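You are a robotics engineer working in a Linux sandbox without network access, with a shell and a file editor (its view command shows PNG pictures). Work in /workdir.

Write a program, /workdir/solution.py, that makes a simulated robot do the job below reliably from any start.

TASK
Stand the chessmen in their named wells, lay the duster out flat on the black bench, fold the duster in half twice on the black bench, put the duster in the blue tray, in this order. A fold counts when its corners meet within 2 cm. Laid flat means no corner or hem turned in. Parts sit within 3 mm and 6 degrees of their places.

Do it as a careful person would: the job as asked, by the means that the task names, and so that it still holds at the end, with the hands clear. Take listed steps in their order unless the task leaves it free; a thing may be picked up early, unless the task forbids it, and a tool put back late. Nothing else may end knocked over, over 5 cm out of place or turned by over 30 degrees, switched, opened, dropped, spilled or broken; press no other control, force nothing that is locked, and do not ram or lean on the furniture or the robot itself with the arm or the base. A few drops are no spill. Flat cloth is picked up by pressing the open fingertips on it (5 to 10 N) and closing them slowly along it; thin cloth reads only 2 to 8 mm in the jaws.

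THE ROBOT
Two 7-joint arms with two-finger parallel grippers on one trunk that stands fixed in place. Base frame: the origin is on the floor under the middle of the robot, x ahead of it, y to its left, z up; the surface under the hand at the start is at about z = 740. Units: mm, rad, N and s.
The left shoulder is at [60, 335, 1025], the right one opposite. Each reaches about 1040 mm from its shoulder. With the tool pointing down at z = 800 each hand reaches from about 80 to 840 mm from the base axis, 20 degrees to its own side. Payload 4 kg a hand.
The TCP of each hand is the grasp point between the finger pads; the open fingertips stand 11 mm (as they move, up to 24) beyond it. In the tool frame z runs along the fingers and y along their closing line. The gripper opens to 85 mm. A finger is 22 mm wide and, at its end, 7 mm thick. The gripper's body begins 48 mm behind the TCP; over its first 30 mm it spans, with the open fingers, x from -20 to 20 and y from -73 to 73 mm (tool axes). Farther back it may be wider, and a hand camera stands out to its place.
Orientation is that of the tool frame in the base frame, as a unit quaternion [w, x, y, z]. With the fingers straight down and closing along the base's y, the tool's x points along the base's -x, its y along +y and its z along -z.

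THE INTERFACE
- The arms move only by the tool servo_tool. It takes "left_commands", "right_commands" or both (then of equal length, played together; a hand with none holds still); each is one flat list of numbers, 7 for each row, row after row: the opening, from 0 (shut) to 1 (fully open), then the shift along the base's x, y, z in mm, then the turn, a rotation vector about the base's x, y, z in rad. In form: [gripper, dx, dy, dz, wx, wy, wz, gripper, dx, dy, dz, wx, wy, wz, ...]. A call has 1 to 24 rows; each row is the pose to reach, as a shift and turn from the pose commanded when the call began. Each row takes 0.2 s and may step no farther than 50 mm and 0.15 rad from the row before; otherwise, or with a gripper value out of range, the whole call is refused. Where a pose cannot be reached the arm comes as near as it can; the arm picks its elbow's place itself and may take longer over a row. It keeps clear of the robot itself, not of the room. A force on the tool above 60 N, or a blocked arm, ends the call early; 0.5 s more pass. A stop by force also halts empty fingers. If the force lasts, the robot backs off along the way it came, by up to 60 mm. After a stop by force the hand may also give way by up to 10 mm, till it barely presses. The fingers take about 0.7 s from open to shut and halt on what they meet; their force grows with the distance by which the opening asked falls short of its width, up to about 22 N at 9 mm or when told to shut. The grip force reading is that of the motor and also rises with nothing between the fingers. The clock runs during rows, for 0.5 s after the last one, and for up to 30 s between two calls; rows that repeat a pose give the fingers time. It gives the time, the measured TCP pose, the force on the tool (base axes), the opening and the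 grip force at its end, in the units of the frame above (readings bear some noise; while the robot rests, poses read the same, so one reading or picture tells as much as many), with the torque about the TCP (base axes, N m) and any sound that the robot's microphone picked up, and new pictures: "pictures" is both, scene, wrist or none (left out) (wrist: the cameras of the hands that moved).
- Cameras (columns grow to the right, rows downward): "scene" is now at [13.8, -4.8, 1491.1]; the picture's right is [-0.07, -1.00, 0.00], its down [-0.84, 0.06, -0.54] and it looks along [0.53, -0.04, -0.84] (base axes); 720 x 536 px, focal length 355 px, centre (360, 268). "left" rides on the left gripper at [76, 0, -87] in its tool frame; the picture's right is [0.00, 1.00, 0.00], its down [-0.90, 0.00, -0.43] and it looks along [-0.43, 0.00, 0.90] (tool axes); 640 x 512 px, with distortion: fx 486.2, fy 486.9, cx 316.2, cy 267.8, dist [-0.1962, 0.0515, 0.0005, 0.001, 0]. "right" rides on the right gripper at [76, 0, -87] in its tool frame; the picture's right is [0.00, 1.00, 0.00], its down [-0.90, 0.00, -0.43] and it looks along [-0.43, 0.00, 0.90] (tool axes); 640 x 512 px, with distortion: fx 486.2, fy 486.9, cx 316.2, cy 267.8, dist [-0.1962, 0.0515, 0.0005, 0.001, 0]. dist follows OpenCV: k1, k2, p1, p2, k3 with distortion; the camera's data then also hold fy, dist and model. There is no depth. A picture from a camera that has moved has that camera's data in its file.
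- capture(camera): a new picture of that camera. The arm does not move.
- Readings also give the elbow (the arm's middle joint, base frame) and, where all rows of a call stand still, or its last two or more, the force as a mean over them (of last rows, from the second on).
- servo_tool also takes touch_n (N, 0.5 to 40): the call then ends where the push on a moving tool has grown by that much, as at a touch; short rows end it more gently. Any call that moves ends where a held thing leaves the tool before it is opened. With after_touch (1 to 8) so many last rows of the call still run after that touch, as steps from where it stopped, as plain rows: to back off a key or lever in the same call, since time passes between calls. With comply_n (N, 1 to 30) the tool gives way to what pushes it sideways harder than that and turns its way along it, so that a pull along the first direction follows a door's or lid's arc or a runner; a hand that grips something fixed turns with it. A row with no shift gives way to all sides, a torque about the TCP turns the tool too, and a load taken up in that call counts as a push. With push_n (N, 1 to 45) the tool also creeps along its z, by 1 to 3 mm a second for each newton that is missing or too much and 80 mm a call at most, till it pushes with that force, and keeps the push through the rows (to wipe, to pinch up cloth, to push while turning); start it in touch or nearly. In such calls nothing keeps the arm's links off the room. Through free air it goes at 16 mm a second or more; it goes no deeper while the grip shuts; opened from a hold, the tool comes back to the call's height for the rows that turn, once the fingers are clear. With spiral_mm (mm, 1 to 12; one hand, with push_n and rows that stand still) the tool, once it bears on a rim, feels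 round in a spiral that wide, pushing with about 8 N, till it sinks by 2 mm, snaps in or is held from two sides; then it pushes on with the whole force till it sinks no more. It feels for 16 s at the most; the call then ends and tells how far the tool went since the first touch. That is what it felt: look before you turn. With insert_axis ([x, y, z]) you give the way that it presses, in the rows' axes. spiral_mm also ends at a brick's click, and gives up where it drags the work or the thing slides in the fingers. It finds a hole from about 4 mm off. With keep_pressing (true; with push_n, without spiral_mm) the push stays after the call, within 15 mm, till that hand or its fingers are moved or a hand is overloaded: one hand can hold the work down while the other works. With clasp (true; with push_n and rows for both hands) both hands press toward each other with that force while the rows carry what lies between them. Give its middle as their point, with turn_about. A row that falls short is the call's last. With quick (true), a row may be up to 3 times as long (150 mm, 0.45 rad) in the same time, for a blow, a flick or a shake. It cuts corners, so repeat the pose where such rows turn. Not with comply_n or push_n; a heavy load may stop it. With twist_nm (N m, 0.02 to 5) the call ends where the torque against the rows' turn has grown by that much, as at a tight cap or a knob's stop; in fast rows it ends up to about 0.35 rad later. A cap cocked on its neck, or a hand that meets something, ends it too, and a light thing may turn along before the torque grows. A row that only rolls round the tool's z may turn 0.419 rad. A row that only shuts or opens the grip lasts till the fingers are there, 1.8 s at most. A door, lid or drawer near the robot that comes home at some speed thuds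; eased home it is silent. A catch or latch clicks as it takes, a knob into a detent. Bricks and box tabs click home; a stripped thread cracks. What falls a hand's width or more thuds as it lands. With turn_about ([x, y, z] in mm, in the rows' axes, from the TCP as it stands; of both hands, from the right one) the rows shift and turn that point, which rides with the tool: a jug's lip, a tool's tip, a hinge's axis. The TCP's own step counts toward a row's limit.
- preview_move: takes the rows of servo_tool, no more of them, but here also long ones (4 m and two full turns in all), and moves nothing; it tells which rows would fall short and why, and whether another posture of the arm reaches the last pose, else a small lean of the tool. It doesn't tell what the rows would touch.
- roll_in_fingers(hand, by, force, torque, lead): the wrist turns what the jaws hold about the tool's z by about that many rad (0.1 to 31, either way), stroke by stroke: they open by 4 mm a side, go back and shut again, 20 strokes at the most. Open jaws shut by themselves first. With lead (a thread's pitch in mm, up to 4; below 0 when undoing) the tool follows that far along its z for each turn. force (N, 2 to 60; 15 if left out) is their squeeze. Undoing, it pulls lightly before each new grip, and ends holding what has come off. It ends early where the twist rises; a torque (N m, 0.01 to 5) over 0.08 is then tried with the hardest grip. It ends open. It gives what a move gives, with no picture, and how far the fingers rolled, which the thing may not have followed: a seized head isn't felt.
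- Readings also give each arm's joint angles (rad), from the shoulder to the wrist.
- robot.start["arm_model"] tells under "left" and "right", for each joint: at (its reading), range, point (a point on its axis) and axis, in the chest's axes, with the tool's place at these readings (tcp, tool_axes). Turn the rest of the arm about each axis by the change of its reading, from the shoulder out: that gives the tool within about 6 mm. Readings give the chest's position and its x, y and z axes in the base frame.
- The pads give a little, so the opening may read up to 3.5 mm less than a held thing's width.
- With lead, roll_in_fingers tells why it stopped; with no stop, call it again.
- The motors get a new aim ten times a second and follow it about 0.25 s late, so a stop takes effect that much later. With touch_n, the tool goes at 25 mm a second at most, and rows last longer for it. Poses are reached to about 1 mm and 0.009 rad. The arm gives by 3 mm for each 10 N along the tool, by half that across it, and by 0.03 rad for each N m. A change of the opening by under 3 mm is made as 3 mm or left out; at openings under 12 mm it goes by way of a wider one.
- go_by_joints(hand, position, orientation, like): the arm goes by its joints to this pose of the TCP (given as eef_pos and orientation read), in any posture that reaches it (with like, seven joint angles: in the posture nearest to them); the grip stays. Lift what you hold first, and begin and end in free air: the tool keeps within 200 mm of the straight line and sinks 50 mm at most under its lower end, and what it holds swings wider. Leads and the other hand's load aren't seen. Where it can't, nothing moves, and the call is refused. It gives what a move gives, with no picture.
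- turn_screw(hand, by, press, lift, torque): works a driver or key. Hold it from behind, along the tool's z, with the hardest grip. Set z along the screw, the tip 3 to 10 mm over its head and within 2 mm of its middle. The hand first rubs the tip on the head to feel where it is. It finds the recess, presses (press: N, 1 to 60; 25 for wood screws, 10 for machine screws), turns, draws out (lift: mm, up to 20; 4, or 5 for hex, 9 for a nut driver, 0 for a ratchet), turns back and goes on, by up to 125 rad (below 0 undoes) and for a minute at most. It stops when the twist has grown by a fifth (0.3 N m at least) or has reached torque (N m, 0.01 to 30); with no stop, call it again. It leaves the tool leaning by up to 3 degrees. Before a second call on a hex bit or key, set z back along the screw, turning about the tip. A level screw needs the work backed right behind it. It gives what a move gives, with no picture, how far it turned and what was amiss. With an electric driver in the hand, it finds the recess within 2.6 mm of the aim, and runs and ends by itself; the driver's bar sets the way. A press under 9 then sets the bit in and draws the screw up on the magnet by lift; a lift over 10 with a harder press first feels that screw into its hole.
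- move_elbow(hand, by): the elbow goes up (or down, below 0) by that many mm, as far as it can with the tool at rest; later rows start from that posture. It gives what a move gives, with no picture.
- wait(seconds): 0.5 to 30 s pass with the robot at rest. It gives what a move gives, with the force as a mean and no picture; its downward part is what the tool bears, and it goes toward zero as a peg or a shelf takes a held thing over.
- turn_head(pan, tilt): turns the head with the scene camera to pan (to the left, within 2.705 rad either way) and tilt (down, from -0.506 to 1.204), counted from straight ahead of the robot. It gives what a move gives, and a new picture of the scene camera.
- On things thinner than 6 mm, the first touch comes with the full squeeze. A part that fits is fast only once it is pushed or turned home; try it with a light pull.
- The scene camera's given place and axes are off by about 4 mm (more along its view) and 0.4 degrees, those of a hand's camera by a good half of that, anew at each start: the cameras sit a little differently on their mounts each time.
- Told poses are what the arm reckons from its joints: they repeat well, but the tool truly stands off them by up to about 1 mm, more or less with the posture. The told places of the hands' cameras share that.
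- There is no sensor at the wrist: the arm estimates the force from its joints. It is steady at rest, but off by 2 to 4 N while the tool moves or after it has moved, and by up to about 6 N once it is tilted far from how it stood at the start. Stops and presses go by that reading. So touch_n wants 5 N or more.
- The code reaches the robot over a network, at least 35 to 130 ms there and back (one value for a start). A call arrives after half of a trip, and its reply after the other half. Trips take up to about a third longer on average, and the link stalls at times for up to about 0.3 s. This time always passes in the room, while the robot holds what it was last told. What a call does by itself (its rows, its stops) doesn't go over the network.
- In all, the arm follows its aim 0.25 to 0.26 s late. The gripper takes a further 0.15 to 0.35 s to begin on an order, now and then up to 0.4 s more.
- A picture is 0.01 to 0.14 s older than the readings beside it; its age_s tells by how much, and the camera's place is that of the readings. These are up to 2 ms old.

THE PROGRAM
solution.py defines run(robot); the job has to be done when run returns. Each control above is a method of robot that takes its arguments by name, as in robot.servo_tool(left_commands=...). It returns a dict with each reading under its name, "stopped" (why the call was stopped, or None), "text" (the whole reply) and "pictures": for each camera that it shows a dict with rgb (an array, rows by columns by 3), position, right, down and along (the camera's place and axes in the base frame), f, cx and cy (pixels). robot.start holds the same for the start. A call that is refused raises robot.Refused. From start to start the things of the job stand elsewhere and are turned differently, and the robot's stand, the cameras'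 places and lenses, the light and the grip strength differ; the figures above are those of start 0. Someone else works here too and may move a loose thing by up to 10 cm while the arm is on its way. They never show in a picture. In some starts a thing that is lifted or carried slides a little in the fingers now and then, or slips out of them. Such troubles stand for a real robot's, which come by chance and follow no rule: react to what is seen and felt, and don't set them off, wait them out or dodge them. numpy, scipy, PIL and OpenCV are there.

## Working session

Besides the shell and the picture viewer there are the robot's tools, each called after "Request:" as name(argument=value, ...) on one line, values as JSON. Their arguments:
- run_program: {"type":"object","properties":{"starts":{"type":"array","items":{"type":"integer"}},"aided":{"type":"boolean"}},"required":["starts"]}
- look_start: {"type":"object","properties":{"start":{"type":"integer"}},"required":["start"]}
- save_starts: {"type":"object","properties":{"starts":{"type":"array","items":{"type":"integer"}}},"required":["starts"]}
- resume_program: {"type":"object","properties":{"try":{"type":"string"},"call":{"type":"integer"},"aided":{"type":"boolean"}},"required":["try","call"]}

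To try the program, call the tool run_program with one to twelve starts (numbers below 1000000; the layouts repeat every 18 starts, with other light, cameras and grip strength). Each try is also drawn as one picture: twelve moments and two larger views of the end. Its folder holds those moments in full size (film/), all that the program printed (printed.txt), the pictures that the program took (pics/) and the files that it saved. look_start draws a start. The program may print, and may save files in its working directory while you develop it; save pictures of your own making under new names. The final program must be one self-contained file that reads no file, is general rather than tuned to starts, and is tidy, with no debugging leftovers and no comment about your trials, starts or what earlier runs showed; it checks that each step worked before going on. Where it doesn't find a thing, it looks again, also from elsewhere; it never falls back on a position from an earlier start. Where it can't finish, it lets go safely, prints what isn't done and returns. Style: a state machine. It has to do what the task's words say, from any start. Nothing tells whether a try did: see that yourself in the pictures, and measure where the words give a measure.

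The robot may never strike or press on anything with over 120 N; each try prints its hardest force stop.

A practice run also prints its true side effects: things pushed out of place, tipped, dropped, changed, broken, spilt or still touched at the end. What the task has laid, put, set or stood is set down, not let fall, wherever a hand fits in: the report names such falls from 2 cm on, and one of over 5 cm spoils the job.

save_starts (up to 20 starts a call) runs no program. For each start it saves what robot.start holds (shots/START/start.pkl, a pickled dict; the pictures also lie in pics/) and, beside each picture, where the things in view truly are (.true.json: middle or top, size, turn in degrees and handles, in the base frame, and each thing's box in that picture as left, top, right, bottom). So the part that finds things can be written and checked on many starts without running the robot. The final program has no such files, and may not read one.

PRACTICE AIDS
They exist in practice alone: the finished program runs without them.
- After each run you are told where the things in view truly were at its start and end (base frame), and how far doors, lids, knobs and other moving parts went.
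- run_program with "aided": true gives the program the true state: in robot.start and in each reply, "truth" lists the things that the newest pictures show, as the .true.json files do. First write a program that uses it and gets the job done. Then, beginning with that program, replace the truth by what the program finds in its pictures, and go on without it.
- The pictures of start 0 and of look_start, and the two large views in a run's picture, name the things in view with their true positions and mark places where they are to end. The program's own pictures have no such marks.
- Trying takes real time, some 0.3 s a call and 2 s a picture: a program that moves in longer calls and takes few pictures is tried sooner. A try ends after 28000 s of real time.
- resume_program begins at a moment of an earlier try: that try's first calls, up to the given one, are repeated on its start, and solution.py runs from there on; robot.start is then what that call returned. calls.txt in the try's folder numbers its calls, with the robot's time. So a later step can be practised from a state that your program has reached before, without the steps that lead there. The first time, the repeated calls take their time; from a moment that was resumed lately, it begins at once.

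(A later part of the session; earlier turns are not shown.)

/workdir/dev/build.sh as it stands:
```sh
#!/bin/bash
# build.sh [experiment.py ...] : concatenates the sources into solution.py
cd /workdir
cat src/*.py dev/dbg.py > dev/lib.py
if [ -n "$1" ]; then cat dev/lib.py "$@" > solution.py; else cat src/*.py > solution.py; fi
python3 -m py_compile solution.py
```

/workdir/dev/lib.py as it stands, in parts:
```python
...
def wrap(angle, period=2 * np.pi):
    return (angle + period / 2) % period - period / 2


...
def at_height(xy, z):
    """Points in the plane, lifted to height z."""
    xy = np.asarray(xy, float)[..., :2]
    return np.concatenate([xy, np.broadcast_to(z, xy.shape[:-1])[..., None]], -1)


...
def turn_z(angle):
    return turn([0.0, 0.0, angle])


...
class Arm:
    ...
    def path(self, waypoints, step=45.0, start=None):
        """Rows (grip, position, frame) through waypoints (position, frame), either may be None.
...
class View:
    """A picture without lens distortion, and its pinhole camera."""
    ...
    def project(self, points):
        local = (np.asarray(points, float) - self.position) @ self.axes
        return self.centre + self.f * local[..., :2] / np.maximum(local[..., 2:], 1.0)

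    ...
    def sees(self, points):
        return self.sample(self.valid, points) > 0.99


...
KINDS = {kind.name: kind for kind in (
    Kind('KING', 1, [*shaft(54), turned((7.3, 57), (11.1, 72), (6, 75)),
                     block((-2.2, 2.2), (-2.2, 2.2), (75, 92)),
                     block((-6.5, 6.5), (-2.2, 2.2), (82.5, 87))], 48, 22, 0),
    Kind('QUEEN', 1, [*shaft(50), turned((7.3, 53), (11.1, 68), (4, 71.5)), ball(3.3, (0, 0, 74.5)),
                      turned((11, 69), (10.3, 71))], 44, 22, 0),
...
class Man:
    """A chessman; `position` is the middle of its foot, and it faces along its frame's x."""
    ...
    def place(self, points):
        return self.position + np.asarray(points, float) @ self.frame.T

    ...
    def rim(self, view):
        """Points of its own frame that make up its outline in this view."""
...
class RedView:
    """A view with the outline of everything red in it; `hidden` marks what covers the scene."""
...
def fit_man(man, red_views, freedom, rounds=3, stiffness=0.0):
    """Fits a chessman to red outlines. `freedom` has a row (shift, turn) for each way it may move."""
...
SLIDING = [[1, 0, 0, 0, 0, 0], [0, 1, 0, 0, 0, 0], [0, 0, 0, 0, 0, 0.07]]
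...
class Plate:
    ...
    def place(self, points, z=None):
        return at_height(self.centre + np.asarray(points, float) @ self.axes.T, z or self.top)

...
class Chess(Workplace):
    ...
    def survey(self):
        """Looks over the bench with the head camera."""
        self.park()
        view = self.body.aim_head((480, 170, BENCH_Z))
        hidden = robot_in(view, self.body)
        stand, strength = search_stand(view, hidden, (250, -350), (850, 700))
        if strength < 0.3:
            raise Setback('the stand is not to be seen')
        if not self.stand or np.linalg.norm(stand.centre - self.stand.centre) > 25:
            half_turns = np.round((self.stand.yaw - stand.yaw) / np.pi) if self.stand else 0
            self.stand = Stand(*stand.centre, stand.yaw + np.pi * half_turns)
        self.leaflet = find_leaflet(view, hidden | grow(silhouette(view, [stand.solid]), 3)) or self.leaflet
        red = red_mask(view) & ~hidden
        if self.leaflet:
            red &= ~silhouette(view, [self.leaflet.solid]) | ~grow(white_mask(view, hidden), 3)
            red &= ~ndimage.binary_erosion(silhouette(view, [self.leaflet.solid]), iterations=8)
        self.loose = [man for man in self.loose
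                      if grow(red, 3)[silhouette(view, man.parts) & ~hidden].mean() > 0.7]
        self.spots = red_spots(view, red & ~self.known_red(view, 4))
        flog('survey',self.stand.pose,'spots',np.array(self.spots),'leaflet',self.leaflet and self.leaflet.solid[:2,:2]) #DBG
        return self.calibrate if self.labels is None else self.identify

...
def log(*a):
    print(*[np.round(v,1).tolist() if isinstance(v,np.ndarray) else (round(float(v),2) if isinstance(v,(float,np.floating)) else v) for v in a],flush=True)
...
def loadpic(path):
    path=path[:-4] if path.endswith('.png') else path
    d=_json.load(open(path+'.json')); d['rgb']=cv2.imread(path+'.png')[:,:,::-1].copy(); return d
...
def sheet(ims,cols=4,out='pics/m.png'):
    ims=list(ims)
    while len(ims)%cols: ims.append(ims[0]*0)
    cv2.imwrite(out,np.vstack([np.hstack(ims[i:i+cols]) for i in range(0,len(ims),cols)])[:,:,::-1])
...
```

```bash
cd /workdir && sed -n 380,730p src/m_clothjob.py
```

```text
        self.body.servo(rows, push_n=5.0)
        self.body.servo({arm: [[arm.grip / FULL_OPENING, 0, 0, rise, 0, 0, 0]
                               for rise in (10, 25, 60, 100, 140)] for arm in carry.arms})

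    def fit_in(self, carry, laying, forward):
        """Shifts the stations aside, and narrows the hands if need be, till they have room to let go."""
        obstacles = self.obstacles()

        def room(hold, stations):
            poses = carry.poses(hold, stations)
            position, frame = poses[-1]
            opening, shift = hold.spreading(frame, forward, carry.end(hold) * carry.bar())[-1]
            passing = min(hand_clearance(a + t * (b - a), frame, 0, obstacles)
                          for (a, _), (b, _) in zip(poses, poses[1:]) for t in (0.3, 0.6, 1))
            return min(passing, hand_clearance(position + shift, frame, opening, obstacles))

        for carry.width in carry.width - np.array([0, 10, 20, 35, 50]) * (carry.width > 200):
            for aside in (0, 7, -7, 14, -14, 21, -21, 30, -30):
                stations = [(middle + aside * self.lane.axes[:, 1], *rest) for middle, *rest in laying]
                if min(room(hold, stations[-4:]) for hold in carry.holds) > 7:
                    flog('  fit in',aside,carry.width) #DBG
                    return stations
        raise Setback('there is no room to lay the duster down')

    def clear_place(self, coming_from):
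        """A free place on the bench for the duster in a heap, with a free way to it."""
        places = Plan((self.front + 150, -300), (640, 160), 15.0).points.reshape(-1, 2)
        gaps = [plate.distance(places) for plate in (self.stand, self.tray) if plate]
        for man in self.loose_places():
            gaps.append(np.linalg.norm(places - man, axis=1) - 30)
            gaps.append(np.min([np.linalg.norm(coming_from + t * (places - coming_from) - man, axis=1)
                                for t in (0.25, 0.5, 0.75)], 0) + 60)
        costs = np.sum(np.exp(-np.array(gaps) / 50), 0) + np.linalg.norm(places - (480, -60), axis=1) / 2500
        return places[costs.argmin()]

    def put_down(self):
        """Lowers the duster onto a free place, if a hand holds it, and opens that hand."""
        holding = [arm for arm in self.body.arms if arm.grip == 0 and arm.opening > 0.9]
        for arm in self.body.arms:
            if arm not in holding and arm.grip == 0:
                arm.set_grip(30)
        if not holding:
            return
        if len(holding) == 1:
            other = self.body.other(holding[0])
            self.travel(other, *self.stand_by(other))
        middle = np.mean([arm.fingertips for arm in holding], 0)
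        goal = self.clear_place(middle[:2])
        high = max(middle[2], BENCH_Z + 260)
        shifts = [(middle[:2], high), (goal + (50, 0), high), (goal - (30, 0), BENCH_Z + 22)]
        self.glide({arm: [fingertip_pose(arm, at_height(arm.fingertips[:2] - middle[:2] + place, height),
                                         tool_frame(swing_and_yaw(arm.frame)[1]))
                          for place, height in shifts] for arm in holding})
        for arm in holding:
            arm.set_grip(30)


class Cloth(Handling):
    """States that lay out, fold and put away the duster."""

    def __init__(self, robot):
        super().__init__(robot)
        self.last_area = 0.0
        self.creases = []   # for each fold made so far, the side of the duster that its crease is on

    def move_duster(self):
        """Lifts the duster by any place that the fingers can get at, and lays it on a free place."""
        shape, obstacles, options = self.shape, self.obstacles(), []
        depth = ndimage.distance_transform_edt(shape.mask)[::12, ::12]
        places = shape.plan.points[::12, ::12][depth > min(25, 0.7 * depth.max())]
        for place, arm in itertools.product(places, self.body.arms):
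            cost = shape.height_at(place) / 15 + np.linalg.norm(place - shape.centre) / 30
            for way in heading(bearing(place - arm.shoulder[:2]) + np.arange(1, 5) * np.pi / 4).T:
                hold = Hold(arm, place, way, 56)
                gap = hand_clearance(*hold.pose(), hold.opening, obstacles)
                if gap > 9:
                    options.append((cost + 60 / gap + 3 * arm.strain(*hold.pose()), hold))
        for _, hold in sorted(options, key=lambda option: option[0] + self.whim()):
            carry, goal = Carry([hold]), self.clear_place(hold.place)
            stations = [(place, rise, 1, UPRIGHT) for place, rise in (
                (hold.place, 180), (hold.place, 350), (goal + (70, 0), 350), (goal + (40, 0), 190), (goal - (45, 0), 12))]
            if self.arrange(carry, stations, [[(abs(angle), angle) for angle in (0, 0.8, -0.8)]]) < np.inf:
                self.pick_up(carry)
                self.glide(carry.ways(stations), 30)
                self.unpinch(carry, heading(np.pi))
                return goal
        raise Setback('the duster is out of reach')

    @staticmethod
    def hold_at(arm, spot, hem=None):
        """A pinch near a spot. Its pleat runs along the `hem` that the hands share, else into the cloth."""
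        if hem is None:
            inset, opening = (40, 56) if spot.is_tip else (16, 46)
            return Hold(arm, spot.place + inset * spot.inward, spot.inward, opening)
        across = left_of(hem) * np.sign(left_of(hem) @ spot.inward)
        return Hold(arm, spot.place + 31 * across + 16 * spot.is_tip * hem, spot.inward, 44, hem)

    def pair_cost(self, a, b, corners):
        """Low for two spots, `b` counter-clockwise from `a`, that are likely to lie on one hem."""
        shape, length, along = self.shape, np.linalg.norm(b.place - a.place), unit(b.place - a.place)
        if length < 120:
            return np.inf
        cost = sum(min(spot.doubt, 3.5 + 0.3 * spot.doubt) for spot in (a, b))
        if shape.joined(a, b):
            cost += (2 + 2 * (shape.area > 0.85 * SIDE ** 2)) * (2 - a.is_tip - b.is_tip) - length / 45
        elif a.is_tip and b.is_tip and not shape.joined(b, a):
            facing = min(a.inward @ along, -b.inward @ along)
            cost += 4 - min(length, SIDE) / 70 + 20 * max(facing - 0.8, 0) + 8 * (length > SIDE + 12)
        elif not (a.is_tip or b.is_tip) and any(shape.joined(a, c) and shape.joined(c, b) for c in corners):
            cost += 10 - length / 70
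        else:
            return np.inf
        if shape.area > 0.7 * SIDE ** 2:
            as_before = abs(along @ self.lane.axes[:, 1]) > 0.7 and shape.area < self.last_area + 0.02 * SIDE ** 2
            cost += shape.folds_facing(along) / 40 + 6 * as_before
        return cost

    def laying(self, trail, length):
        """Stations that drag the hanging duster down onto the lane, or in over the bench's front edge."""
        lane = self.lane
        if trail > 0:
            end = max(SIDE / 2 + 18 - length, lane.front + 95)
            start = min(end + length + 145, lane.back)
            profile = [(start, length + 45), (start - 10, length - 10), (start - 110, length - 75),
                       (end + 100, 45), (end - 12, 22), (end, 4)]
        else:
            edge = lane.front
            end = np.clip(edge + length + 25, SIDE / 2 - 62, max(650 - lane.centre[0], SIDE / 2 - 62))
            profile = [(edge - 35, length + 45), (edge - 35, 100), (edge + 30, 45), (end - 50, 28),
                       (end + 12, 22), (end, 4)]
        return [(lane.place((along, 0), BENCH_Z)[:2], rise, 1, UPRIGHT) for along, rise in profile]

    def plan_spread(self, spots, arms, trail=None):
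        """Cost, carry and stations for hanging the duster by one or two spots and laying it out."""
        a, b = spots[0], spots[-1]
        hems = [a.hems[1], b.hems[0]] if self.shape.joined(a, b) else [None, None]
        holds = sorted(map(self.hold_at, arms, spots, hems), key=lambda hold: -hold.arm.side)
        carry, (forward, across) = Carry(holds), self.lane.axes.T
        if len(holds) > 1:
            carry.swing = wrap(bearing(across) - bearing(carry.bar(0)))
            ahead = -left_of(carry.bar(0))
            sides = [hold.body @ ahead for hold in holds]
            trail = np.sign(sum(sides) + 0.004 * (self.shape.centre - carry.middle) @ ahead)
            tips = {arm: spot.is_tip for arm, spot in zip(arms, spots)}
            goals = [forward * (np.sign(side) if abs(side) > 0.3 else trail) - across * hold.arm.side * tips[hold.arm]
                     for hold, side in zip(holds, sides)]
            angles = [carry.swing if hems[0] is not None else wrap(bearing(goal) - hold.yaw)
                      for goal, hold in zip(goals, holds)]
        else:
            angles = [wrap(bearing(forward * trail) - holds[0].yaw)]
        turns = [[(2 * abs(angle) * (1 - share), angle * share) for share in (1, 0.75, 0.5, 0.25)] for angle in angles]
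        by_corners = len(spots) > 1 and all(spot.is_tip and spot.doubt < 6 for spot in spots)
        length = 255 if by_corners else 310 if len(spots) > 1 else 350
        rising = carry.rising(self.lane.place((120 if trail > 0 else -100, 0), BENCH_Z)[:2], length + 70)
        laying = self.laying(trail, length)
        return self.arrange(carry, rising + laying, turns) + 0.8 * (trail > 0), carry, rising, laying

    def best_spread(self):
        tips, best = self.shape.tips()[:7], (np.inf,)
        corners = [tip for tip in tips if tip.doubt < 4]
        options = [(14 + min(tip.doubt, 3.5 + 0.3 * tip.doubt) + 15 * max(self.shape.area / SIDE ** 2 - 0.45, 0) - 1.5 * trail,
                    [tip], [arm], trail) for tip in tips[:4] for arm in self.body.arms for trail in (-1, 1)]
        for a, b in itertools.permutations(tips + self.shape.hems(), 2):
            cost = self.pair_cost(a, b, corners)
            options += [(cost, [a, b], arms, None) for arms in (self.body.arms, self.body.arms[::-1])
                        if cost < np.inf and arms[0].side * unit(a.place - b.place) @ self.lane.axes[:, 1] > -0.45]
        options = [(cost + self.whim(), *option) for cost, *option in options]
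        for count, (cost, *option) in enumerate(sorted(options, key=lambda option: option[0])):
            if cost + 1 >= best[0]:
                break
            if count > 60 and len(option[0]) > 1 and not all(spot.is_tip for spot in option[0]) and count % 5:
                continue
            extra, *plan = self.plan_spread(*option)
            if cost + extra < best[0]:
                best = (cost + extra, *plan)
                self.note=''.join('c' if p.is_tip else 'h' for p in option[0])+('-' if plan[2][0][0][0]<plan[2][-1][0][0] else '+'); self.note=self.note.upper() if self.shape.joined(option[0][0],option[0][-1]) else self.note; said=(cost,extra,self.note,*[(p.place.round().tolist(),round(p.doubt,1)) for p in option[0]]) #DBG
        if best[0] < np.inf: flog(' spread',*said) #DBG
        return best[1:]

    def spread(self):
        """Hangs the duster by the best spots that show, and drags it out over the lane."""
        plan, self.last_area = self.best_spread(), self.shape.area
        if not plan:
            return self.move_duster()
        carry, rising, laying = plan
        self.pick_up(carry)
        self.glide(carry.ways(rising), 40)
        self.check_grip(carry)
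        if len(carry.holds) > 1:
            self.stretch(carry, 300)
            self.glide(carry.ways(rising[-1:]))
        self.shake(carry)
        forward = unit(laying[-1][0] - laying[0][0])
        self.glide(carry.ways(self.fit_in(carry, laying, forward)), 28)
        self.unpinch(carry, forward)
        self.note+=f'{carry.width:.0f}' #DBG
        return self.lane.centre

    def crowding(self, middle, travel, half):
        """High if a cloth of these half sizes, lying here, would be near the stand, the tray or the edge."""
        points = Plate(*middle, bearing(travel)).place(edge_model(np.array(half), 0)[0], BENCH_Z)
        gaps = [self.tray.distance(points).min(), self.stand.distance(points).min(), points[:, 0].min() - self.front]
        return 8 * np.sum(np.exp(-np.array(gaps) / 14))

    def plan_hanging(self, holds, length, end, travel, lean, floor=0.0):
        """Cost, carry and stations for hanging the duster by a crease and laying it down behind the hands."""
        carry, axis = Carry(holds), at_height(lean * left_of(travel), 0)
        carry.swing = wrap(bearing(left_of(travel)) - bearing(holds[0].pleat), np.pi)
        top, layers = length + 30 + 6 * floor, 4 if self.creases else 2
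        profile = [(length + 64, top - floor, 0), (length + 32, length - 10 + 3 * floor, 0.1),
                   (length - 38, length - 62 + floor, 0.5), (28, 26 + layers, 0.9), (0, 7 + layers, 1)]
        laying = [(end - back * travel, floor + rise, 1, share * axis) for back, rise, share in profile]
        over = carry.middle - 50 * (floor > 0) * travel
        rising = [(carry.middle, 70, 0, UPRIGHT), (over, top, 0, UPRIGHT)]
        rising += [(over + gone * (laying[0][0] - over), top, gone, UPRIGHT) for gone in (0.5, 1)]
        leaving = [(end + ahead * travel, floor + rise, 1, axis)
                   for ahead, rise in (((25, 22), (40, 55)) if floor else ((32, 14), (46, 50)))]
        cost = self.arrange(carry, rising + laying + leaving, [[(0, carry.swing)]] * 2)
        if cost < np.inf:
            twist = max(abs(frame[2, 0]) for hold in holds for _, frame in carry.poses(hold, laying))
            cost += 0.5 * abs(carry.swing) + 2 * (0.5 - lean) + 14 * max(twist - 0.3, 0)
        return cost, carry, rising, laying, leaving

    def best_hanging(self, options):
        """The way of travel and the plan that cost least; an option is a cost and plan_hanging's arguments."""
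        best = (np.inf,)
        for extra, *option in sorted(options, key=lambda option: option[0]):
            if extra + 0.5 < best[0]:
                cost, *plan = self.plan_hanging(*option)
                cost += extra + self.whim()
                if cost < best[0]:
                    best = (cost, option[3], *plan)
                    said=(cost,extra,len(option[0]),option[2],round(np.degrees(bearing(option[3]))),option[4],round(np.degrees(plan[0].swing))) #DBG
        if best[0] == np.inf:
            raise Setback('the hands cannot take the duster where it lies')
        flog(' hang',*said) #DBG
        return best[1:]

    def hang_and_lay(self, carry, rising, laying, leaving, opening):
        """Lifts the held crease, lays the duster down behind it, and slips the fingers off forward."""
        self.glide(carry.ways(rising), 25)
        SNAP(self,'hang') #DBG
        self.check_grip(carry)
        self.glide(carry.ways(laying), 20)
        for arm in carry.arms:
            arm.grip = opening
        self.body.servo({arm: [[opening / FULL_OPENING, 0, 0, 0, 0, 0, 0]] * 2 for arm in carry.arms})
        self.glide(carry.ways(leaving), 14)
        self.glide(carry.ways([(leaving[-1][0], 170, 1, UPRIGHT)]), 40)

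    def fold_options(self, holds, ways, half, length):
        """Options for laying the folded duster, of these half sizes, on or near the lane."""
        options = []
        for (extra, angle), shift, lean in itertools.product(ways, [(0, 0), (40, 0), (0, 50), (40, 50)], (0.5, 0.3, 0.1)):
            goal, travel = self.lane.centre + shift, heading(np.radians(angle))
            extra += self.crowding(goal, travel, half) + self.crowding(goal - 65 * travel, travel, half) / 2
            extra += np.linalg.norm(goal - (500, -20)) / 150
            options.append((extra, holds, length, goal + (length - SIDE / 4) * travel, travel, lean))
        return options

    def side_middles(self):
        corners = self.shape.corners()
        return (corners + np.roll(corners, -1, 0)) / 2

    def first_fold(self):
        """Pinches the middles of two opposite hems, lifts them, and lays the two halves down together."""
        middles, options = self.side_middles(), []
        ways = [(0, -90), (0, 90), (0.5, -105), (0.5, 75), (0.5, -75), (0.5, 105)]
        for ends in zip(middles, np.roll(middles, 2, 0)):
            if unit(ends[0] - ends[1])[1] > -0.3:
                holds = [Hold(arm, end + 17 * unit(other - end), unit(other - end), 44)
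                         for arm, end, other in zip(self.body.arms, ends, ends[::-1])]
                options += self.fold_options(holds, ways, (SIDE / 4, SIDE / 2), 123)
        travel, carry, rising, laying, leaving = self.best_hanging(options)
        self.pick_up(carry)
        self.hang_and_lay(carry, rising, laying, leaving, 16)
        self.creases = [travel]
        return laying[-1][0] - 50 * travel

    def second_fold(self):
        """A pinch at the open hems would take the upper layer only. So one hand pinches the first crease
        and lifts till both layers rise in a ridge, and the other hand takes that ridge by its far end."""
        middles = self.side_middles()
        k = np.argmax(middles @ self.creases[0])
        along, width = unit(middles[k - 2] - middles[k]), np.linalg.norm(middles[k - 2] - middles[k])
        arm = self.left if along[1] < 0 else self.right
        lifting = Hold(arm, middles[k] + 8 * along, along, 50)
        catching = Hold(self.body.other(arm), middles[k - 2] - 14 * along, -along, 76)
        holds = sorted((lifting, catching), key=lambda hold: -hold.arm.side)
        ways = [(0, 0), (0.5, -15), (0.5, 15), (2, 180), (2.5, 165)]
        travel, carry, rising, laying, leaving = self.best_hanging(self.fold_options(holds, ways, (SIDE / 4, SIDE / 4), 122))
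        stances = [catching.leaning(at_height(lifting.place + ahead * along + aside * left_of(along), BENCH_Z + 155), 0.1)
                   for ahead, aside in ((184, -25), (184, 25), (146, 25), (146, -25))]
        self.hover([lifting, catching], [lifting.pose(110), stances[0]])
        self.take_up([lifting])
        self.glide({arm: [lifting.leaning(at_height(lifting.place, BENCH_Z + 100), 0.3)]}, 10)
        span = self.catch_ridge(catching, arm.fingertips + 30 * UP, stances, width + 5)
        self.glide({hold.arm: [hold.leaning(at_height(lifting.place + ahead * along, BENCH_Z + 105), 0)]
                    for hold, ahead in ((lifting, 0), (catching, span - 6))}, 12)
        self.stretch(carry, span + 4)
        self.hang_and_lay(carry, rising[1:], laying, leaving, 24)
        self.creases = [self.creases[0], travel]
        return laying[-1][0] - 50 * travel

    def catch_ridge(self, hold, apex, stances, longest):
        """Straddles the end of the ridge just under its crest and grips it; tells how far from the apex."""
        arm, across = hold.arm, at_height(left_of(hold.body), 0)
        end = self.look_from(arm, stances).crest(apex, -hold.body, longest)
        dump_views(f'ridge{_N[0]:02d}.pkl',*self.last_views,apex=apex,along=-hold.body) #DBG
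        aside = (end - apex) @ across
        end -= np.clip(aside, -16, 16) * across
        way = unit(end - apex)
        crest, down = end - 12 * way, unit(-UP + way[2] * way)
        flog('  crest',end-apex,'aside',aside) #DBG
        self.glide({arm: [hold.leaning(crest + depth * down, 0.3) for depth in (-25, 18)]}, 20)
        arm.set_grip(14, 3)
        arm.set_grip(0)
        SNAP(self,'caught') #DBG
        if arm.opening < 1.4:
            raise Setback('the ridge could not be gripped')
        return np.linalg.norm(crest - apex) - 3

    def put_in_tray(self):
        """Scoops up the second crease, by both ends if both hands reach the tray, and lays the duster in."""
        corners, options = self.shape.corners(), []
        sides = np.roll(corners, -1, 0) - corners
        k = np.argmin([left_of(unit(side)) @ self.creases[1] for side in sides])
        along, middle = unit(sides[k]), corners[k] + sides[k] / 2 + 7 * left_of(unit(sides[k]))
        inward, half = left_of(along), max(np.linalg.norm(sides[k]) / 2 - 15, 57) * np.sign(along[1])
        to_hems = -22 * np.sign(along @ self.creases[0])
        square = self.tray.yaw + np.pi / 2 * round((bearing(-inward) - self.tray.yaw) / (np.pi / 2))
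        for extra, arms, offsets in ((0, self.body.arms, (half, -half)), (5, [self.right], [to_hems]), (7, [self.left], [to_hems])):
            holds = [Hold(arm, middle + offset * along, inward, 34, along, step=4) for arm, offset in zip(arms, offsets)]
            for slant, lean, aside in itertools.product((0, -0.12), (0.5, 0.3, 0.1), (0, 12)):
                travel = heading(square + slant)
                end = self.tray.centre + (0, aside) + 51 * travel - np.mean(offsets) * left_of(-travel)
                options.append((extra + 4 * abs(slant) + aside / 30, holds, 124, end, travel, lean, TRAY_FLOOR - BENCH_Z))
        travel, carry, rising, laying, leaving = self.best_hanging(options)
        self.pick_up(carry)
        self.hang_and_lay(carry, rising, laying, leaving, 24)
        self.creases[1] = travel
        return self.tray.centre
```

View /workdir/pics/m.png

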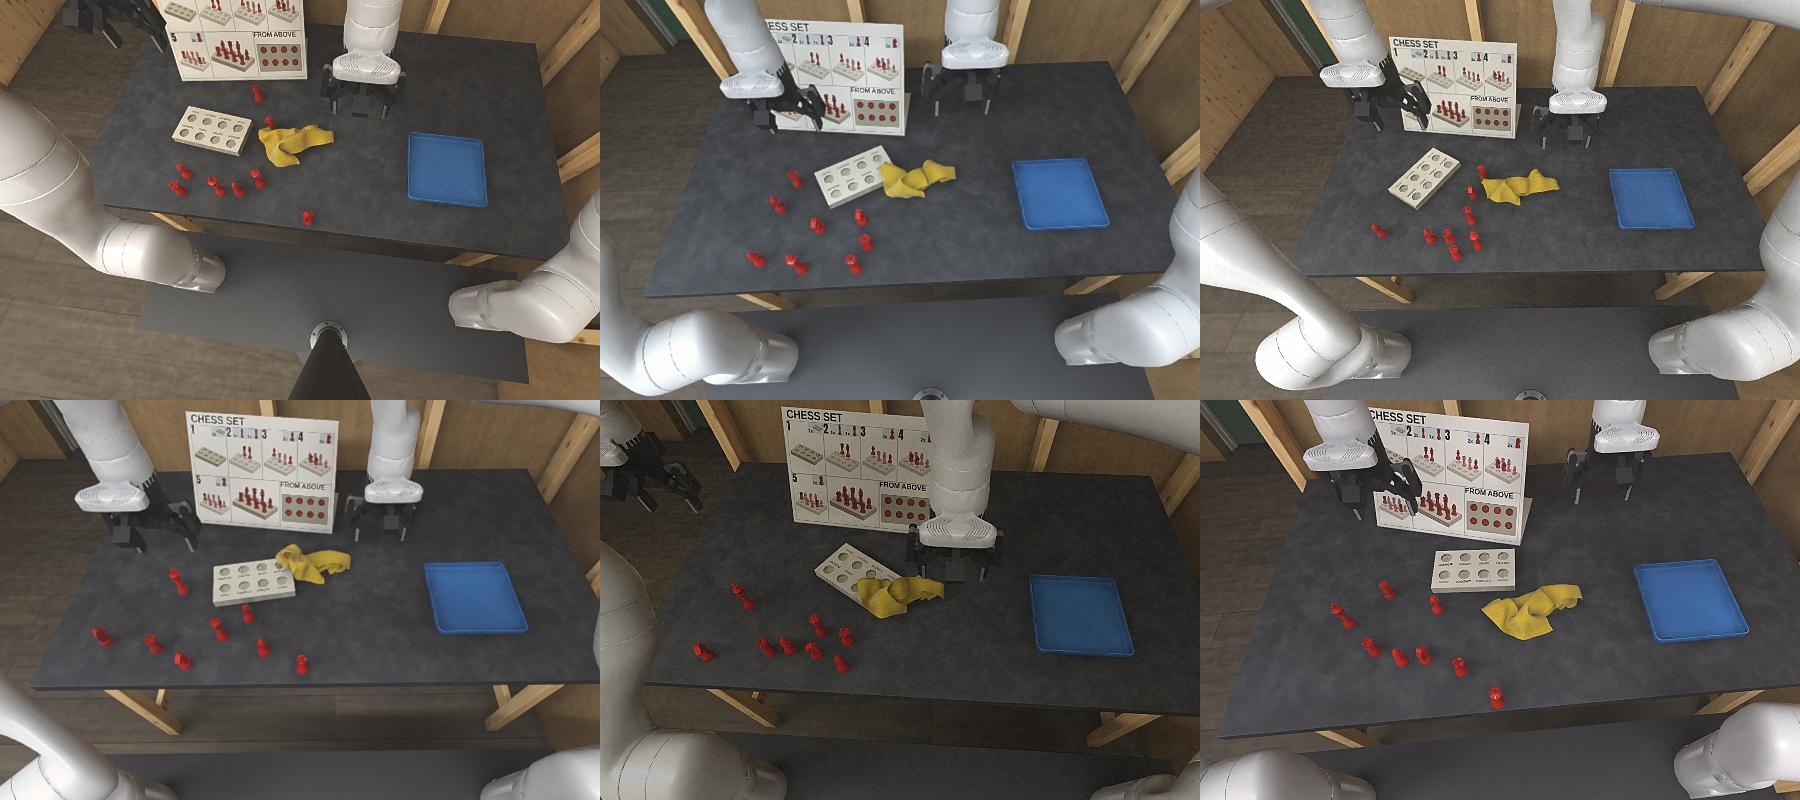

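```bash
cd /workdir && ls runs | tail -60 | tr '\n' ' '; ls runs/010_start7; cat runs/010_start7/printed.txt | head -80; cat dev/e_chess.py; cat dev/t_plan.py; cat dev/layouts.py
```

```text
024_start4 024_start6 024_start9 025_start14 026_start14 027_start14 028_start14 029_start14 030_start14 031_start0 031_start10 031_start14 031_start15 031_start2 031_start4 031_start6 031_start9 032_start14 033_start0 033_start10 033_start14 033_start15 033_start2 033_start4 033_start6 033_start9 034_start0 034_start10 034_start14 034_start15 034_start2 034_start20 034_start22 034_start27 034_start28 034_start4 034_start6 034_start9 035_start0 035_start10 035_start14 035_start15 035_start2 035_start20 035_start24 035_start27 035_start32 035_start4 035_start6 035_start9 036_start4 037_start4 038_start4 039_start4 040_start4 041_start4 042_start4 043_start4 044_start4 045_start4 calls.txt
film
film.png
pics
printed.txt
solution.py
survey [555.0, 369.0, 0.4] spots [[561.2, 193.5], [385.8, 331.1], [379.1, 427.4], [312.6, 407.1], [387.6, 160.6], [422.6, 97.4], [323.1, 135.5]] leaflet [[799.5, -18.6], [704.5, 402.6]]
calib view [554.9, 365.4] 204.49 1.0
calib view [550.4, 366.9] 204.57 1.0
calib view [548.9, 362.6] 204.53 1.0
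calib view [552.9, 361.1] 204.61 1.0
calib [0.39, -1.38, -2.72] [0.13, 0.17, 0.2] [551.8, 363.9] 204.39 gap 0.09 ['BISHOP', 'QUEEN', 'KING', 'BISHOP', 'ROOK', 'KNIGHT', 'KNIGHT', 'ROOK'] 0.72
  fit KING [374.7, 318.7] 13.06 0.47 QUEEN 0.68 1.0
  fit BISHOP [310.4, 401.6] -0.85 0.25 KNIGHT 0.66 1.0
  fit KING [373.8, 319.1] -6.41 0.66 QUEEN 0.79 0.99
  fit ROOK [375.3, 421.1] 23.22 0.58 KNIGHT 0.85 1.0
  fit ROOK [383.2, 154.0] 0.9 0.49 KNIGHT 0.82 1.0
  fit KING [375.1, 319.4] 15.12 0.41 QUEEN 0.57 1.0
  fit ROOK [376.0, 420.8] 26.95 0.36 KNIGHT 0.67 1.0
  fit KNIGHT [421.0, 91.4] 95.94 0.18 ROOK 0.81 1.0
  fit BISHOP [323.9, 132.0] 1.67 0.19 KNIGHT 0.65 1.0
  fit ROOK [384.3, 155.8] 3.85 0.26 KNIGHT 0.7 1.0
  fit QUEEN [526.2, 179.3] 1.76 0.25 KNIGHT 0.66 1.0
  fit KNIGHT [589.9, 195.9] 96.92 0.26 BISHOP 0.95 1.0
choose QUEEN [526.2, 179.3] well 1 [90.0, 0.0, 240.0] 5.04
  hover [525.8, 179.1] 1.76 0.32
  hover [525.7, 179.3] 1.76 0.28
  gripped t 53.4 l [526.1, 178.6, 807.7] F [0.5, -0.5, -1.0] o 22.1 g 20.9  rt 42
  standing in grip [-0.7, 0.2, 67.7] 0.2
  in hand [-0.3, 0.0, -0.1] [-0.1, -0.3, -0.0] 0.16 o 22.1
  in hand [-0.3, 0.2, 0.3] [-0.2, -0.4, -0.0] 0.15 o 22.1
  stand [552.1, 364.4] 204.42 1.0
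  in hand [-0.0, 0.4, 0.6] [-0.3, -0.1, 0.0] 0.25 o 22.1
  stand [551.8, 364.3] 204.36 1.0
  miss [-0.78, -0.56, 0.0]
  miss [0.32, 0.14, 0.0]
  miss [0.22, 0.04, 0.0]
  down t 62.3 l [589.4, 341.2, 823.9] F [0.4, 0.1, 0.3] o 22.1 g 20.7 stopped in row 8 (left hand): the force  rt 52
  foot [589.4, 342.2, 756.2] [589.4, 341.8, 764.0]
  seated [-0.6, -1.9] -0.77 0.47 t 65.2 rt 54.3
choose BISHOP [310.4, 401.6] well 0 [195.0, 0.0, 345.0] 5.03
  hover [310.4, 401.4] -0.85 0.16
  hover [310.1, 401.5] -0.85 0.17
  gripped t 76.5 l [310.2, 402.3, 795.0] F [0.5, -0.8, -1.2] o 20.7 g 21.6  rt 62
  standing in grip [-0.1, -0.4, 55.0] 0.25
  in hand [0.1, -0.0, 0.5] [0.1, -0.1, -0.0] 0.28 o 20.7
  in hand [0.2, 0.3, 0.2] [-0.2, 0.1, 0.0] 0.23 o 20.7
  stand [551.7, 364.2] 204.36 0.94
  in hand [-0.0, 0.1, 0.2] [0.0, -0.2, 0.0] 0.18 o 20.7
  stand [551.6, 364.4] 204.35 0.59
  miss [0.31, 0.91, 0.0]
  miss [0.4, -0.28, 0.0]
  miss [-0.09, -0.39, 0.0]
  down t 88.0 l [635.6, 362.0, 811.2] F [-0.1, -0.4, 0.1] o 20.7 g 21.0 stopped in row 7 (left hand): the force  rt 73
  foot [635.3, 362.2, 756.2] [634.8, 362.5, 764.0]
  seated [1.9, -0.0] 0.34 0.29 t 90.8 rt 75.19
choose BISHOP [323.9, 132.0] well 3 [105.0, 0.0, 255.0] 5.04
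  hover [323.5, 131.3] 1.67 0.13
  hover [323.6, 132.0] 1.67 0.22
  gripped t 101.7 l [324.2, 132.4, 794.2] F [1.2, 0.5, -0.7] o 20.4 g 20.6  rt 83
  standing in grip [0.9, -0.1, 54.2] 0.12
  in hand [-0.2, 0.1, 0.1] [-0.0, -0.4, 0.0] 0.16 o 20.4
  in hand [-0.0, 0.3, -0.1] [-0.2, 0.1, -0.0] 0.1 o 20.4
  stand [551.8, 363.8] 204.44 0.99
  in hand [-0.1, 0.3, -0.1] [-0.2, -0.1, -0.0] 0.08 o 20.4
  stand [551.0, 364.2] 204.99 0.51
  miss [0.59, 0.87, 0.0]
  miss [-0.36, -0.74, 0.0]
  miss [-0.66, 0.26, 0.0]
  down t 112.0 l [497.7, 301.1, 810.2] F [1.3, -0.9, -0.8] o 20.4 g 20.6 stopped in row 7 (left hand): the force  rt 93
  foot [498.0, 300.1, 756.0] [498.3, 299.9, 764.0]
  seated [-0.2, -2.7] -1.18 0.29 t 114.6 rt 95.64
choose KNIGHT [589.9, 195.9] well 6 [0.0, 0.0, 0.0] 5.57
  hover [589.6, 195.8] 93.62 0.16
  hover [589.7, 196.1] 94.05 0.2
  gripped t 124.1 l [589.7, 195.7, 795.9] F [0.1, 0.9, -0.1] o 12.9 g 20.5  rt 101
  standing in grip [-0.4, -0.2, 55.9] 0.07
  in hand [0.1, 0.1, -0.0] [-0.1, 0.1, -0.0] 0.06 o 12.9
  in hand [0.0, -0.1, -0.0] [0.1, 0.0, 0.0] 0.06 o 12.9
  stand [551.7, 364.0] 204.43 1.0
  in hand [0.0, -0.1, -0.1] [0.0, 0.0, 0.0] 0.07 o 12.9
  stand [551.7, 363.8] 204.4 1.0
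  miss [0.31, -0.08, 0.0]
  down t 133.0 l [521.6, 371.7, 811.8] F [-0.3, -0.1, 0.2] o 12.9 g 20.8 stopped in row 7 (left hand): the force  rt 111
  foot [521.1, 371.8, 755.9] [520.6, 371.7, 764.0]
  seated [1.9, -0.2] 0.96 0.31 t 135.6 rt 114.06
def run(robot):
    job=Chess(robot); state=job.survey
    while state:
        state=state()
import sys,time,re,pickle,glob; sys.path.insert(0,'dev')
import lib
from lib import *
lib._LOG.append(sys.stdout)
class Both(Cloth,Chess): pass
class Fake:
    def __init__(s,n): s.start=pickle.load(open(f'shots/{n}/start.pkl','rb'))
def offline(n):
    import json
    job=Both(Fake(n)); g={}
    for f in glob.glob(f'shots/{n}/pics/*.true.json'):
        d=json.load(open(f)); d=d if isinstance(d,list) else d.get('things',d); g.update({t['name']:t for t in d})
    st=g['cream show stand']; job.stand=Stand(*st['centre'][:2],np.radians(st['yaw']))
    be=g['black bench']['top'] if 'black bench' in g else [610,80]
    job.tray=Tray(be[0]-170,be[1]-360,0); job.front=be[0]-390; job.choose_lane(); return job
if __name__=='__main__':
  for n in (2,4,6,9,10,14):
    job=offline(n)
    for k in (0,3,5):
        views,hidden,c,t=load_scan(f'runs/024_start{n}/scan{k:02d}.pkl'); job.shape=Shape(views,hidden,c)
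        t0=time.time()
        try: job.best_spread()
        except Setback as e: print(e)
        print(n,k,round(time.time()-t0,1))
import json,glob,numpy as np,cv2
ims=[]
for s in range(18):
    T={}; men=[]
    for f in glob.glob(f'shots/{s}/pics/*.true.json'):
        for t in json.load(open(f))['things']:
            if t['name'].startswith('red'): men.append(t)
            else: T[t['name']]=t
    im=np.full((250,400,3),255,np.uint8)
    P=lambda p:(int(200-p[1]/4),int(270-p[0]/4))
    def rect(c,sz,yaw,col):
        a=np.radians(yaw);R=np.array([[np.cos(a),-np.sin(a)],[np.sin(a),np.cos(a)]])
        pts=[P(np.array(c[:2])+R@(np.array(q)*np.array(sz[:2])/2)) for q in((1,1),(1,-1),(-1,-1),(-1,1))]
        cv2.fillPoly(im,[np.array(pts)],col)
    tr=T['blue tray']['centre'] if 'blue tray' in T else T['tray']['top'] if 'tray' in T else (0,-900)
    rect((tr[0]+170,tr[1]+360),(780,1380),0,(120,120,120))
    rect(tr,(220,220),0,(255,100,0))
    for n,col in(('leaflet',(255,255,255)),('cream show stand',(180,230,240))):
        t=T.get(n); t and rect(t['centre'],t['size'],t['yaw'],col)
    cv2.fillPoly(im,[np.array([P(c) for c in T['duster']['corners']])],(0,220,255))
    for t in men: cv2.circle(im,P(t['centre']),3,(0,0,255),-1)
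    for y in(335,-335): cv2.circle(im,P((60,y)),5,(0,0,0),-1)
    cv2.rectangle(im,P((330,140)),P((610,-140)),(0,255,0),1)
    cv2.putText(im,str(s),(3,15),0,.6,(0,0,0),2); ims.append(im)
ims+= [ims[0]*0]*2
cv2.imwrite('pics/m.png',np.vstack([np.hstack(ims[i:i+4]) for i in range(0,20,4)]))
```

```bash
cd /workdir && python3 - <<'E'
import json,glob,numpy as np
for s in range(18):
    men={}
    for f in glob.glob(f'shots/{s}/pics/*.true.json'):
        for t in json.load(open(f))['things']:
            if t['name'].startswith('red'): men[tuple(np.round(t['centre'][:2]))]=t
            if t['name']=='duster': d=t
    print(s,len(men),[ (t['name'][4:6],*map(int,k),t.get('tilt')) for k,t in men.items()], np.round(np.mean(d['corners'],0)))
print(t); print(d)
E
ls start0/pics; cat start0/pics/*scene*.true.json 2>/dev/null | head -c 600
```

```text
0 8 [('bi', 254, 95, 0), ('qu', 478, 412, 0), ('ki', 399, 151, 0), ('bi', 278, 225, 0), ('ro', 261, 289, 0), ('kn', 399, 244, 0), ('kn', 331, 353, 0), ('ro', 292, 162, 0)] [508. -70. 762.]
1 8 [('bi', 292, 301, 0), ('qu', 327, 248, 0), ('ki', 288, 354, 0), ('bi', 328, 465, 0), ('ro', 274, 466, 0), ('kn', 235, 94, 0), ('kn', 518, 254, 0), ('ro', 632, 320, 0)] [474. 155. 754.]
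2 8 [('bi', 384, 375, 0), ('qu', 285, 439, 0), ('ki', 308, 561, 0), ('bi', 270, 332, 0), ('ro', 381, 543, 0), ('kn', 494, 529, 0), ('kn', 326, 343, 0), ('ro', 386, 286, 0)] [570. 140. 754.]
3 8 [('bi', 283, 411, 0), ('qu', 254, 169, 0), ('ki', 259, 304, 0), ('bi', 434, 387, 0), ('ro', 515, 352, 0), ('kn', 367, 273, 0), ('kn', 385, 162, 0), ('ro', 312, 143, 0)] [509.   4. 754.]
4 8 [('bi', 250, 284, 0), ('qu', 307, 286, 0), ('ki', 329, 574, 0), ('bi', 506, 364, 0), ('ro', 487, 435, 0), ('kn', 276, 189, 0), ('kn', 354, 371, 0), ('ro', 406, 438, 0)] [465.  40. 756.]
5 8 [('bi', 361, 284, 0), ('qu', 422, 173, 0), ('ki', 338, 146, 0), ('bi', 381, 434, 0), ('ro', 358, 227, 0), ('kn', 590, 150, 0), ('kn', 511, 178, 0), ('ro', 309, 203, 0)] [538.  21. 751.]
6 8 [('bi', 257, 188, 0), ('qu', 363, 167, 0), ('ki', 336, 313, 0), ('bi', 569, 348, 0), ('ro', 309, 187, 0), ('kn', 268, 401, 0), ('kn', 338, 413, 0), ('ro', 329, 238, 0)] [456. -16. 748.]
7 8 [('bi', 311, 402, 0), ('qu', 526, 179, 0), ('ki', 375, 319, 0), ('bi', 324, 131, 0), ('ro', 376, 421, 0), ('kn', 421, 92, 0), ('kn', 590, 197, 0), ('ro', 385, 155, 0)] [538. -70. 752.]
8 8 [('bi', 391, 152, 0), ('qu', 434, 259, 0), ('ki', 576, 386, 0), ('bi', 486, 199, 0), ('ro', 346, 59, 0), ('kn', 425, 537, 0), ('kn', 359, 333, 0), ('ro', 402, 410, 0)] [651.  26. 756.]
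9 8 [('bi', 561, 210, 0), ('qu', 504, 190, 0), ('ki', 443, 491, 0), ('bi', 480, 419, 0), ('ro', 338, 318, 0), ('kn', 382, 205, 0), ('kn', 294, 192, 0), ('ro', 323, 542, 0)] [592.  47. 747.]
10 8 [('bi', 412, 392, 0), ('qu', 506, 383, 0), ('ki', 460, 197, 0), ('bi', 368, 519, 0), ('ro', 705, 491, 0), ('kn', 600, 443, 0), ('kn', 356, 406, 0), ('ro', 438, 316, 0)] [618. 136. 756.]
11 8 [('bi', 418, 338, 0), ('qu', 342, 102, 0), ('ki', 643, 499, 0), ('bi', 665, 435, 0), ('ro', 425, 197, 0), ('kn', 530, 220, 0), ('kn', 371, 249, 0), ('ro', 454, 275, 0)] [557.  52. 748.]
12 8 [('bi', 474, 187, 0), ('qu', 228, 49, 0), ('ki', 453, 397, 0), ('bi', 343, 261, 0), ('ro', 374, 327, 0), ('kn', 344, 208, 0), ('kn', 529, 311, 0), ('ro', 307, 127, 0)] [453. -56. 752.]
13 8 [('bi', 320, 226, 0), ('qu', 406, 294, 0), ('ki', 475, 495, 0), ('bi', 355, 356, 0), ('ro', 350, 404, 0), ('kn', 328, 545, 0), ('kn', 347, 292, 0), ('ro', 386, 226, 0)] [520. 112. 762.]
14 8 [('bi', 300, 388, 0), ('qu', 305, 319, 0), ('ki', 559, 412, 0), ('bi', 287, 447, 0), ('ro', 441, 477, 0), ('kn', 285, 503, 0), ('kn', 344, 243, 0), ('ro', 248, 255, 0)] [439. 107. 746.]
15 8 [('bi', 369, 524, 0), ('qu', 305, 349, 0), ('ki', 453, 462, 0), ('bi', 309, 194, 0), ('ro', 440, 306, 0), ('kn', 438, 382, 0), ('kn', 446, 206, 0), ('ro', 348, 268, 0)] [513.  76. 751.]
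16 8 [('bi', 357, 328, 0), ('qu', 377, 242, 0), ('ki', 299, -64, 0), ('bi', 367, 188, 0), ('ro', 368, 80, 0), ('kn', 309, 247, 0), ('kn', 308, 95, 0), ('ro', 432, 104, 0)] [586. -50. 747.]
17 8 [('bi', 245, 50, 0), ('qu', 409, 178, 0), ('ki', 257, 345, 0), ('bi', 251, 146, 0), ('ro', 396, 340, 0), ('kn', 416, 510, 0), ('kn', 316, 186, 0), ('ro', 331, 261, 0)] [528.  -2. 755.]
{'name': 'blue tray', 'centre': [440.0, -380.0, 751.0], 'size': [220.0, 220.0, 22.0], 'yaw': -90.0, 'tilt': 0, 'foot_top_z': [740.0, 762.0]}
{'name': 'duster', 'centre': [528.0, -4.0, 758.0], 'corners': [[575.0, -104.0, 761.0], [533.0, 123.0, 758.0], [465.0, 80.0, 744.0], [540.0, -107.0, 756.0]], 'top_z': 801.0, 'own_corners': [[571.0, -22.0, 751.0], [547.0, -86.0, 741.0], [485.0, -35.0, 743.0], [552.0, 101.0, 741.0]], 'lies_open': 0.23, 'box': [-35, 120, 134, 301]}
000_left.json
000_left.png
000_right.json
000_right.png
000_scene.json
000_scene.png
```

```bash
cd /workdir && sed -i 's/hidden = robot_in(view, self.body)/hidden = arms_in(view, self.body.arms)/' src/k_chessjob.py && dev/build.sh && cat > dev/t_face.py <<'E'
import sys,glob,json; sys.path.insert(0,'dev')
from lib import *
men={}
for f in glob.glob('shots/7/pics/*.true.json'):
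    for t in json.load(open(f))['things']:
        if t['name'].startswith('red'): men[t['name']]=t
err=np.array([0.39,-1.38,-2.72,*np.radians([.13,.17,.2])])
print({k:(t['centre'],t['yaw']) for k,t in men.items() if 'king' in k or 'rook' in k})
ims=[]
for f in sorted(glob.glob('runs/010_start7/pics/*left.png')):
    v=View(loadpic(f),err)
    red=None
    for k,t in men.items():
        if not('king' in k or 'rook' in k): continue
        kind=KINDS['KING' if 'king' in k else 'ROOK']
        m=Man(kind,at_height(t['centre'],740),turn_z(np.radians(t['yaw'])))
        if not v.sees(m.place([[0,0,0],[0,0,kind.height]])).all(): continue
        off=m.place([0,0,kind.height])-v.position
        if np.linalg.norm(off)>330: continue
        red=red or RedView(v)
        fits=sorted((fit_man(Man(kind,m.position,turn_z(a)),[red],SLIDING) for a in np.radians((0,45,90,135) if 'king' in k else (0,30,60))),key=lambda q:q.misfit)
        if fits[0].misfit>.6: continue
        per=np.pi if 'king' in k else np.pi/2
        log(f[-12:-9],k,'d',np.linalg.norm(off),'slant',np.degrees(np.arctan2(np.hypot(*off[:2]),-off[2])),'err',[(round(np.degrees(wrap(q.facing-m.facing,per))),round(float(q.misfit),2)) for q in fits])
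        c=v.project(m.place([0,0,kind.height-12])).astype(int); s=int(22*v.f/np.linalg.norm(off))
        im=cv2.resize(cv2.copyMakeBorder(v.rgb,200,200,200,200,0)[c[1]+200-s:c[1]+200+s,c[0]+200-s:c[0]+200+s],(240,240),interpolation=cv2.INTER_CUBIC)
        for p in (v.project(fits[0].place(fits[0].rim(v)))-c+s+.5)*120/s: cv2.circle(im,tuple(int(x) for x in p),1,(0,255,0),-1)
        ims.append(im)
sheet(ims[:24],6)
E
python3 dev/t_face.py
```

```text
{'red king': ([375.0, 319.0, 786.0], 57.0), 'red rook': ([385.0, 155.0, 766.0], 93.0)}
012 red king d 328.17 slant 55.18 err [(-1, 0.54), (29, 0.59), (-55, 0.69), (71, 0.74)]
017 red king d 237.82 slant 59.61 err [(-6, 0.27), (15, 0.3), (-44, 0.47), (74, 0.52)]
020 red king d 236.95 slant 59.54 err [(24, 0.6), (-6, 0.6), (-63, 0.66), (75, 0.68)]
024 red king d 211.17 slant 54.89 err [(-4, 0.21), (18, 0.27), (-42, 0.41), (78, 0.45)]
026 red rook d 242.52 slant 48.52 err [(1, 0.26), (-5, 0.3), (5, 0.3)]
029 red rook d 311.67 slant 59.0 err [(5, 0.32), (10, 0.32), (-15, 0.46)]
031 red rook d 262.36 slant 35.48 err [(1, 0.37), (5, 0.38), (-15, 0.48)]
056 red king d 191.54 slant 32.26 err [(-10, 0.4), (-54, 0.47), (30, 0.51), (74, 0.55)]
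083 red rook d 227.47 slant 27.83 err [(2, 0.29), (10, 0.33), (-17, 0.37)]
085 red rook d 171.78 slant 37.61 err [(1, 0.28), (5, 0.28), (-8, 0.34)]
091 red rook d 139.18 slant 48.97 err [(4, 0.29), (2, 0.3), (-4, 0.33)]
093 red rook d 160.53 slant 40.78 err [(1, 0.32), (5, 0.34), (-7, 0.36)]
106 red king d 221.9 slant 47.55 err [(-12, 0.54), (21, 0.6), (-46, 0.69), (73, 0.69)]
130 red rook d 250.09 slant 36.22 err [(-3, 0.31), (-8, 0.33), (6, 0.34)]
155 red king d 206.19 slant 37.65 err [(-13, 0.42), (32, 0.49), (-58, 0.5), (73, 0.52)]
179 red rook d 217.51 slant 20.93 err [(-2, 0.25), (8, 0.28), (-21, 0.33)]
181 red rook d 146.72 slant 31.82 err [(2, 0.34), (12, 0.37), (-21, 0.39)]
```

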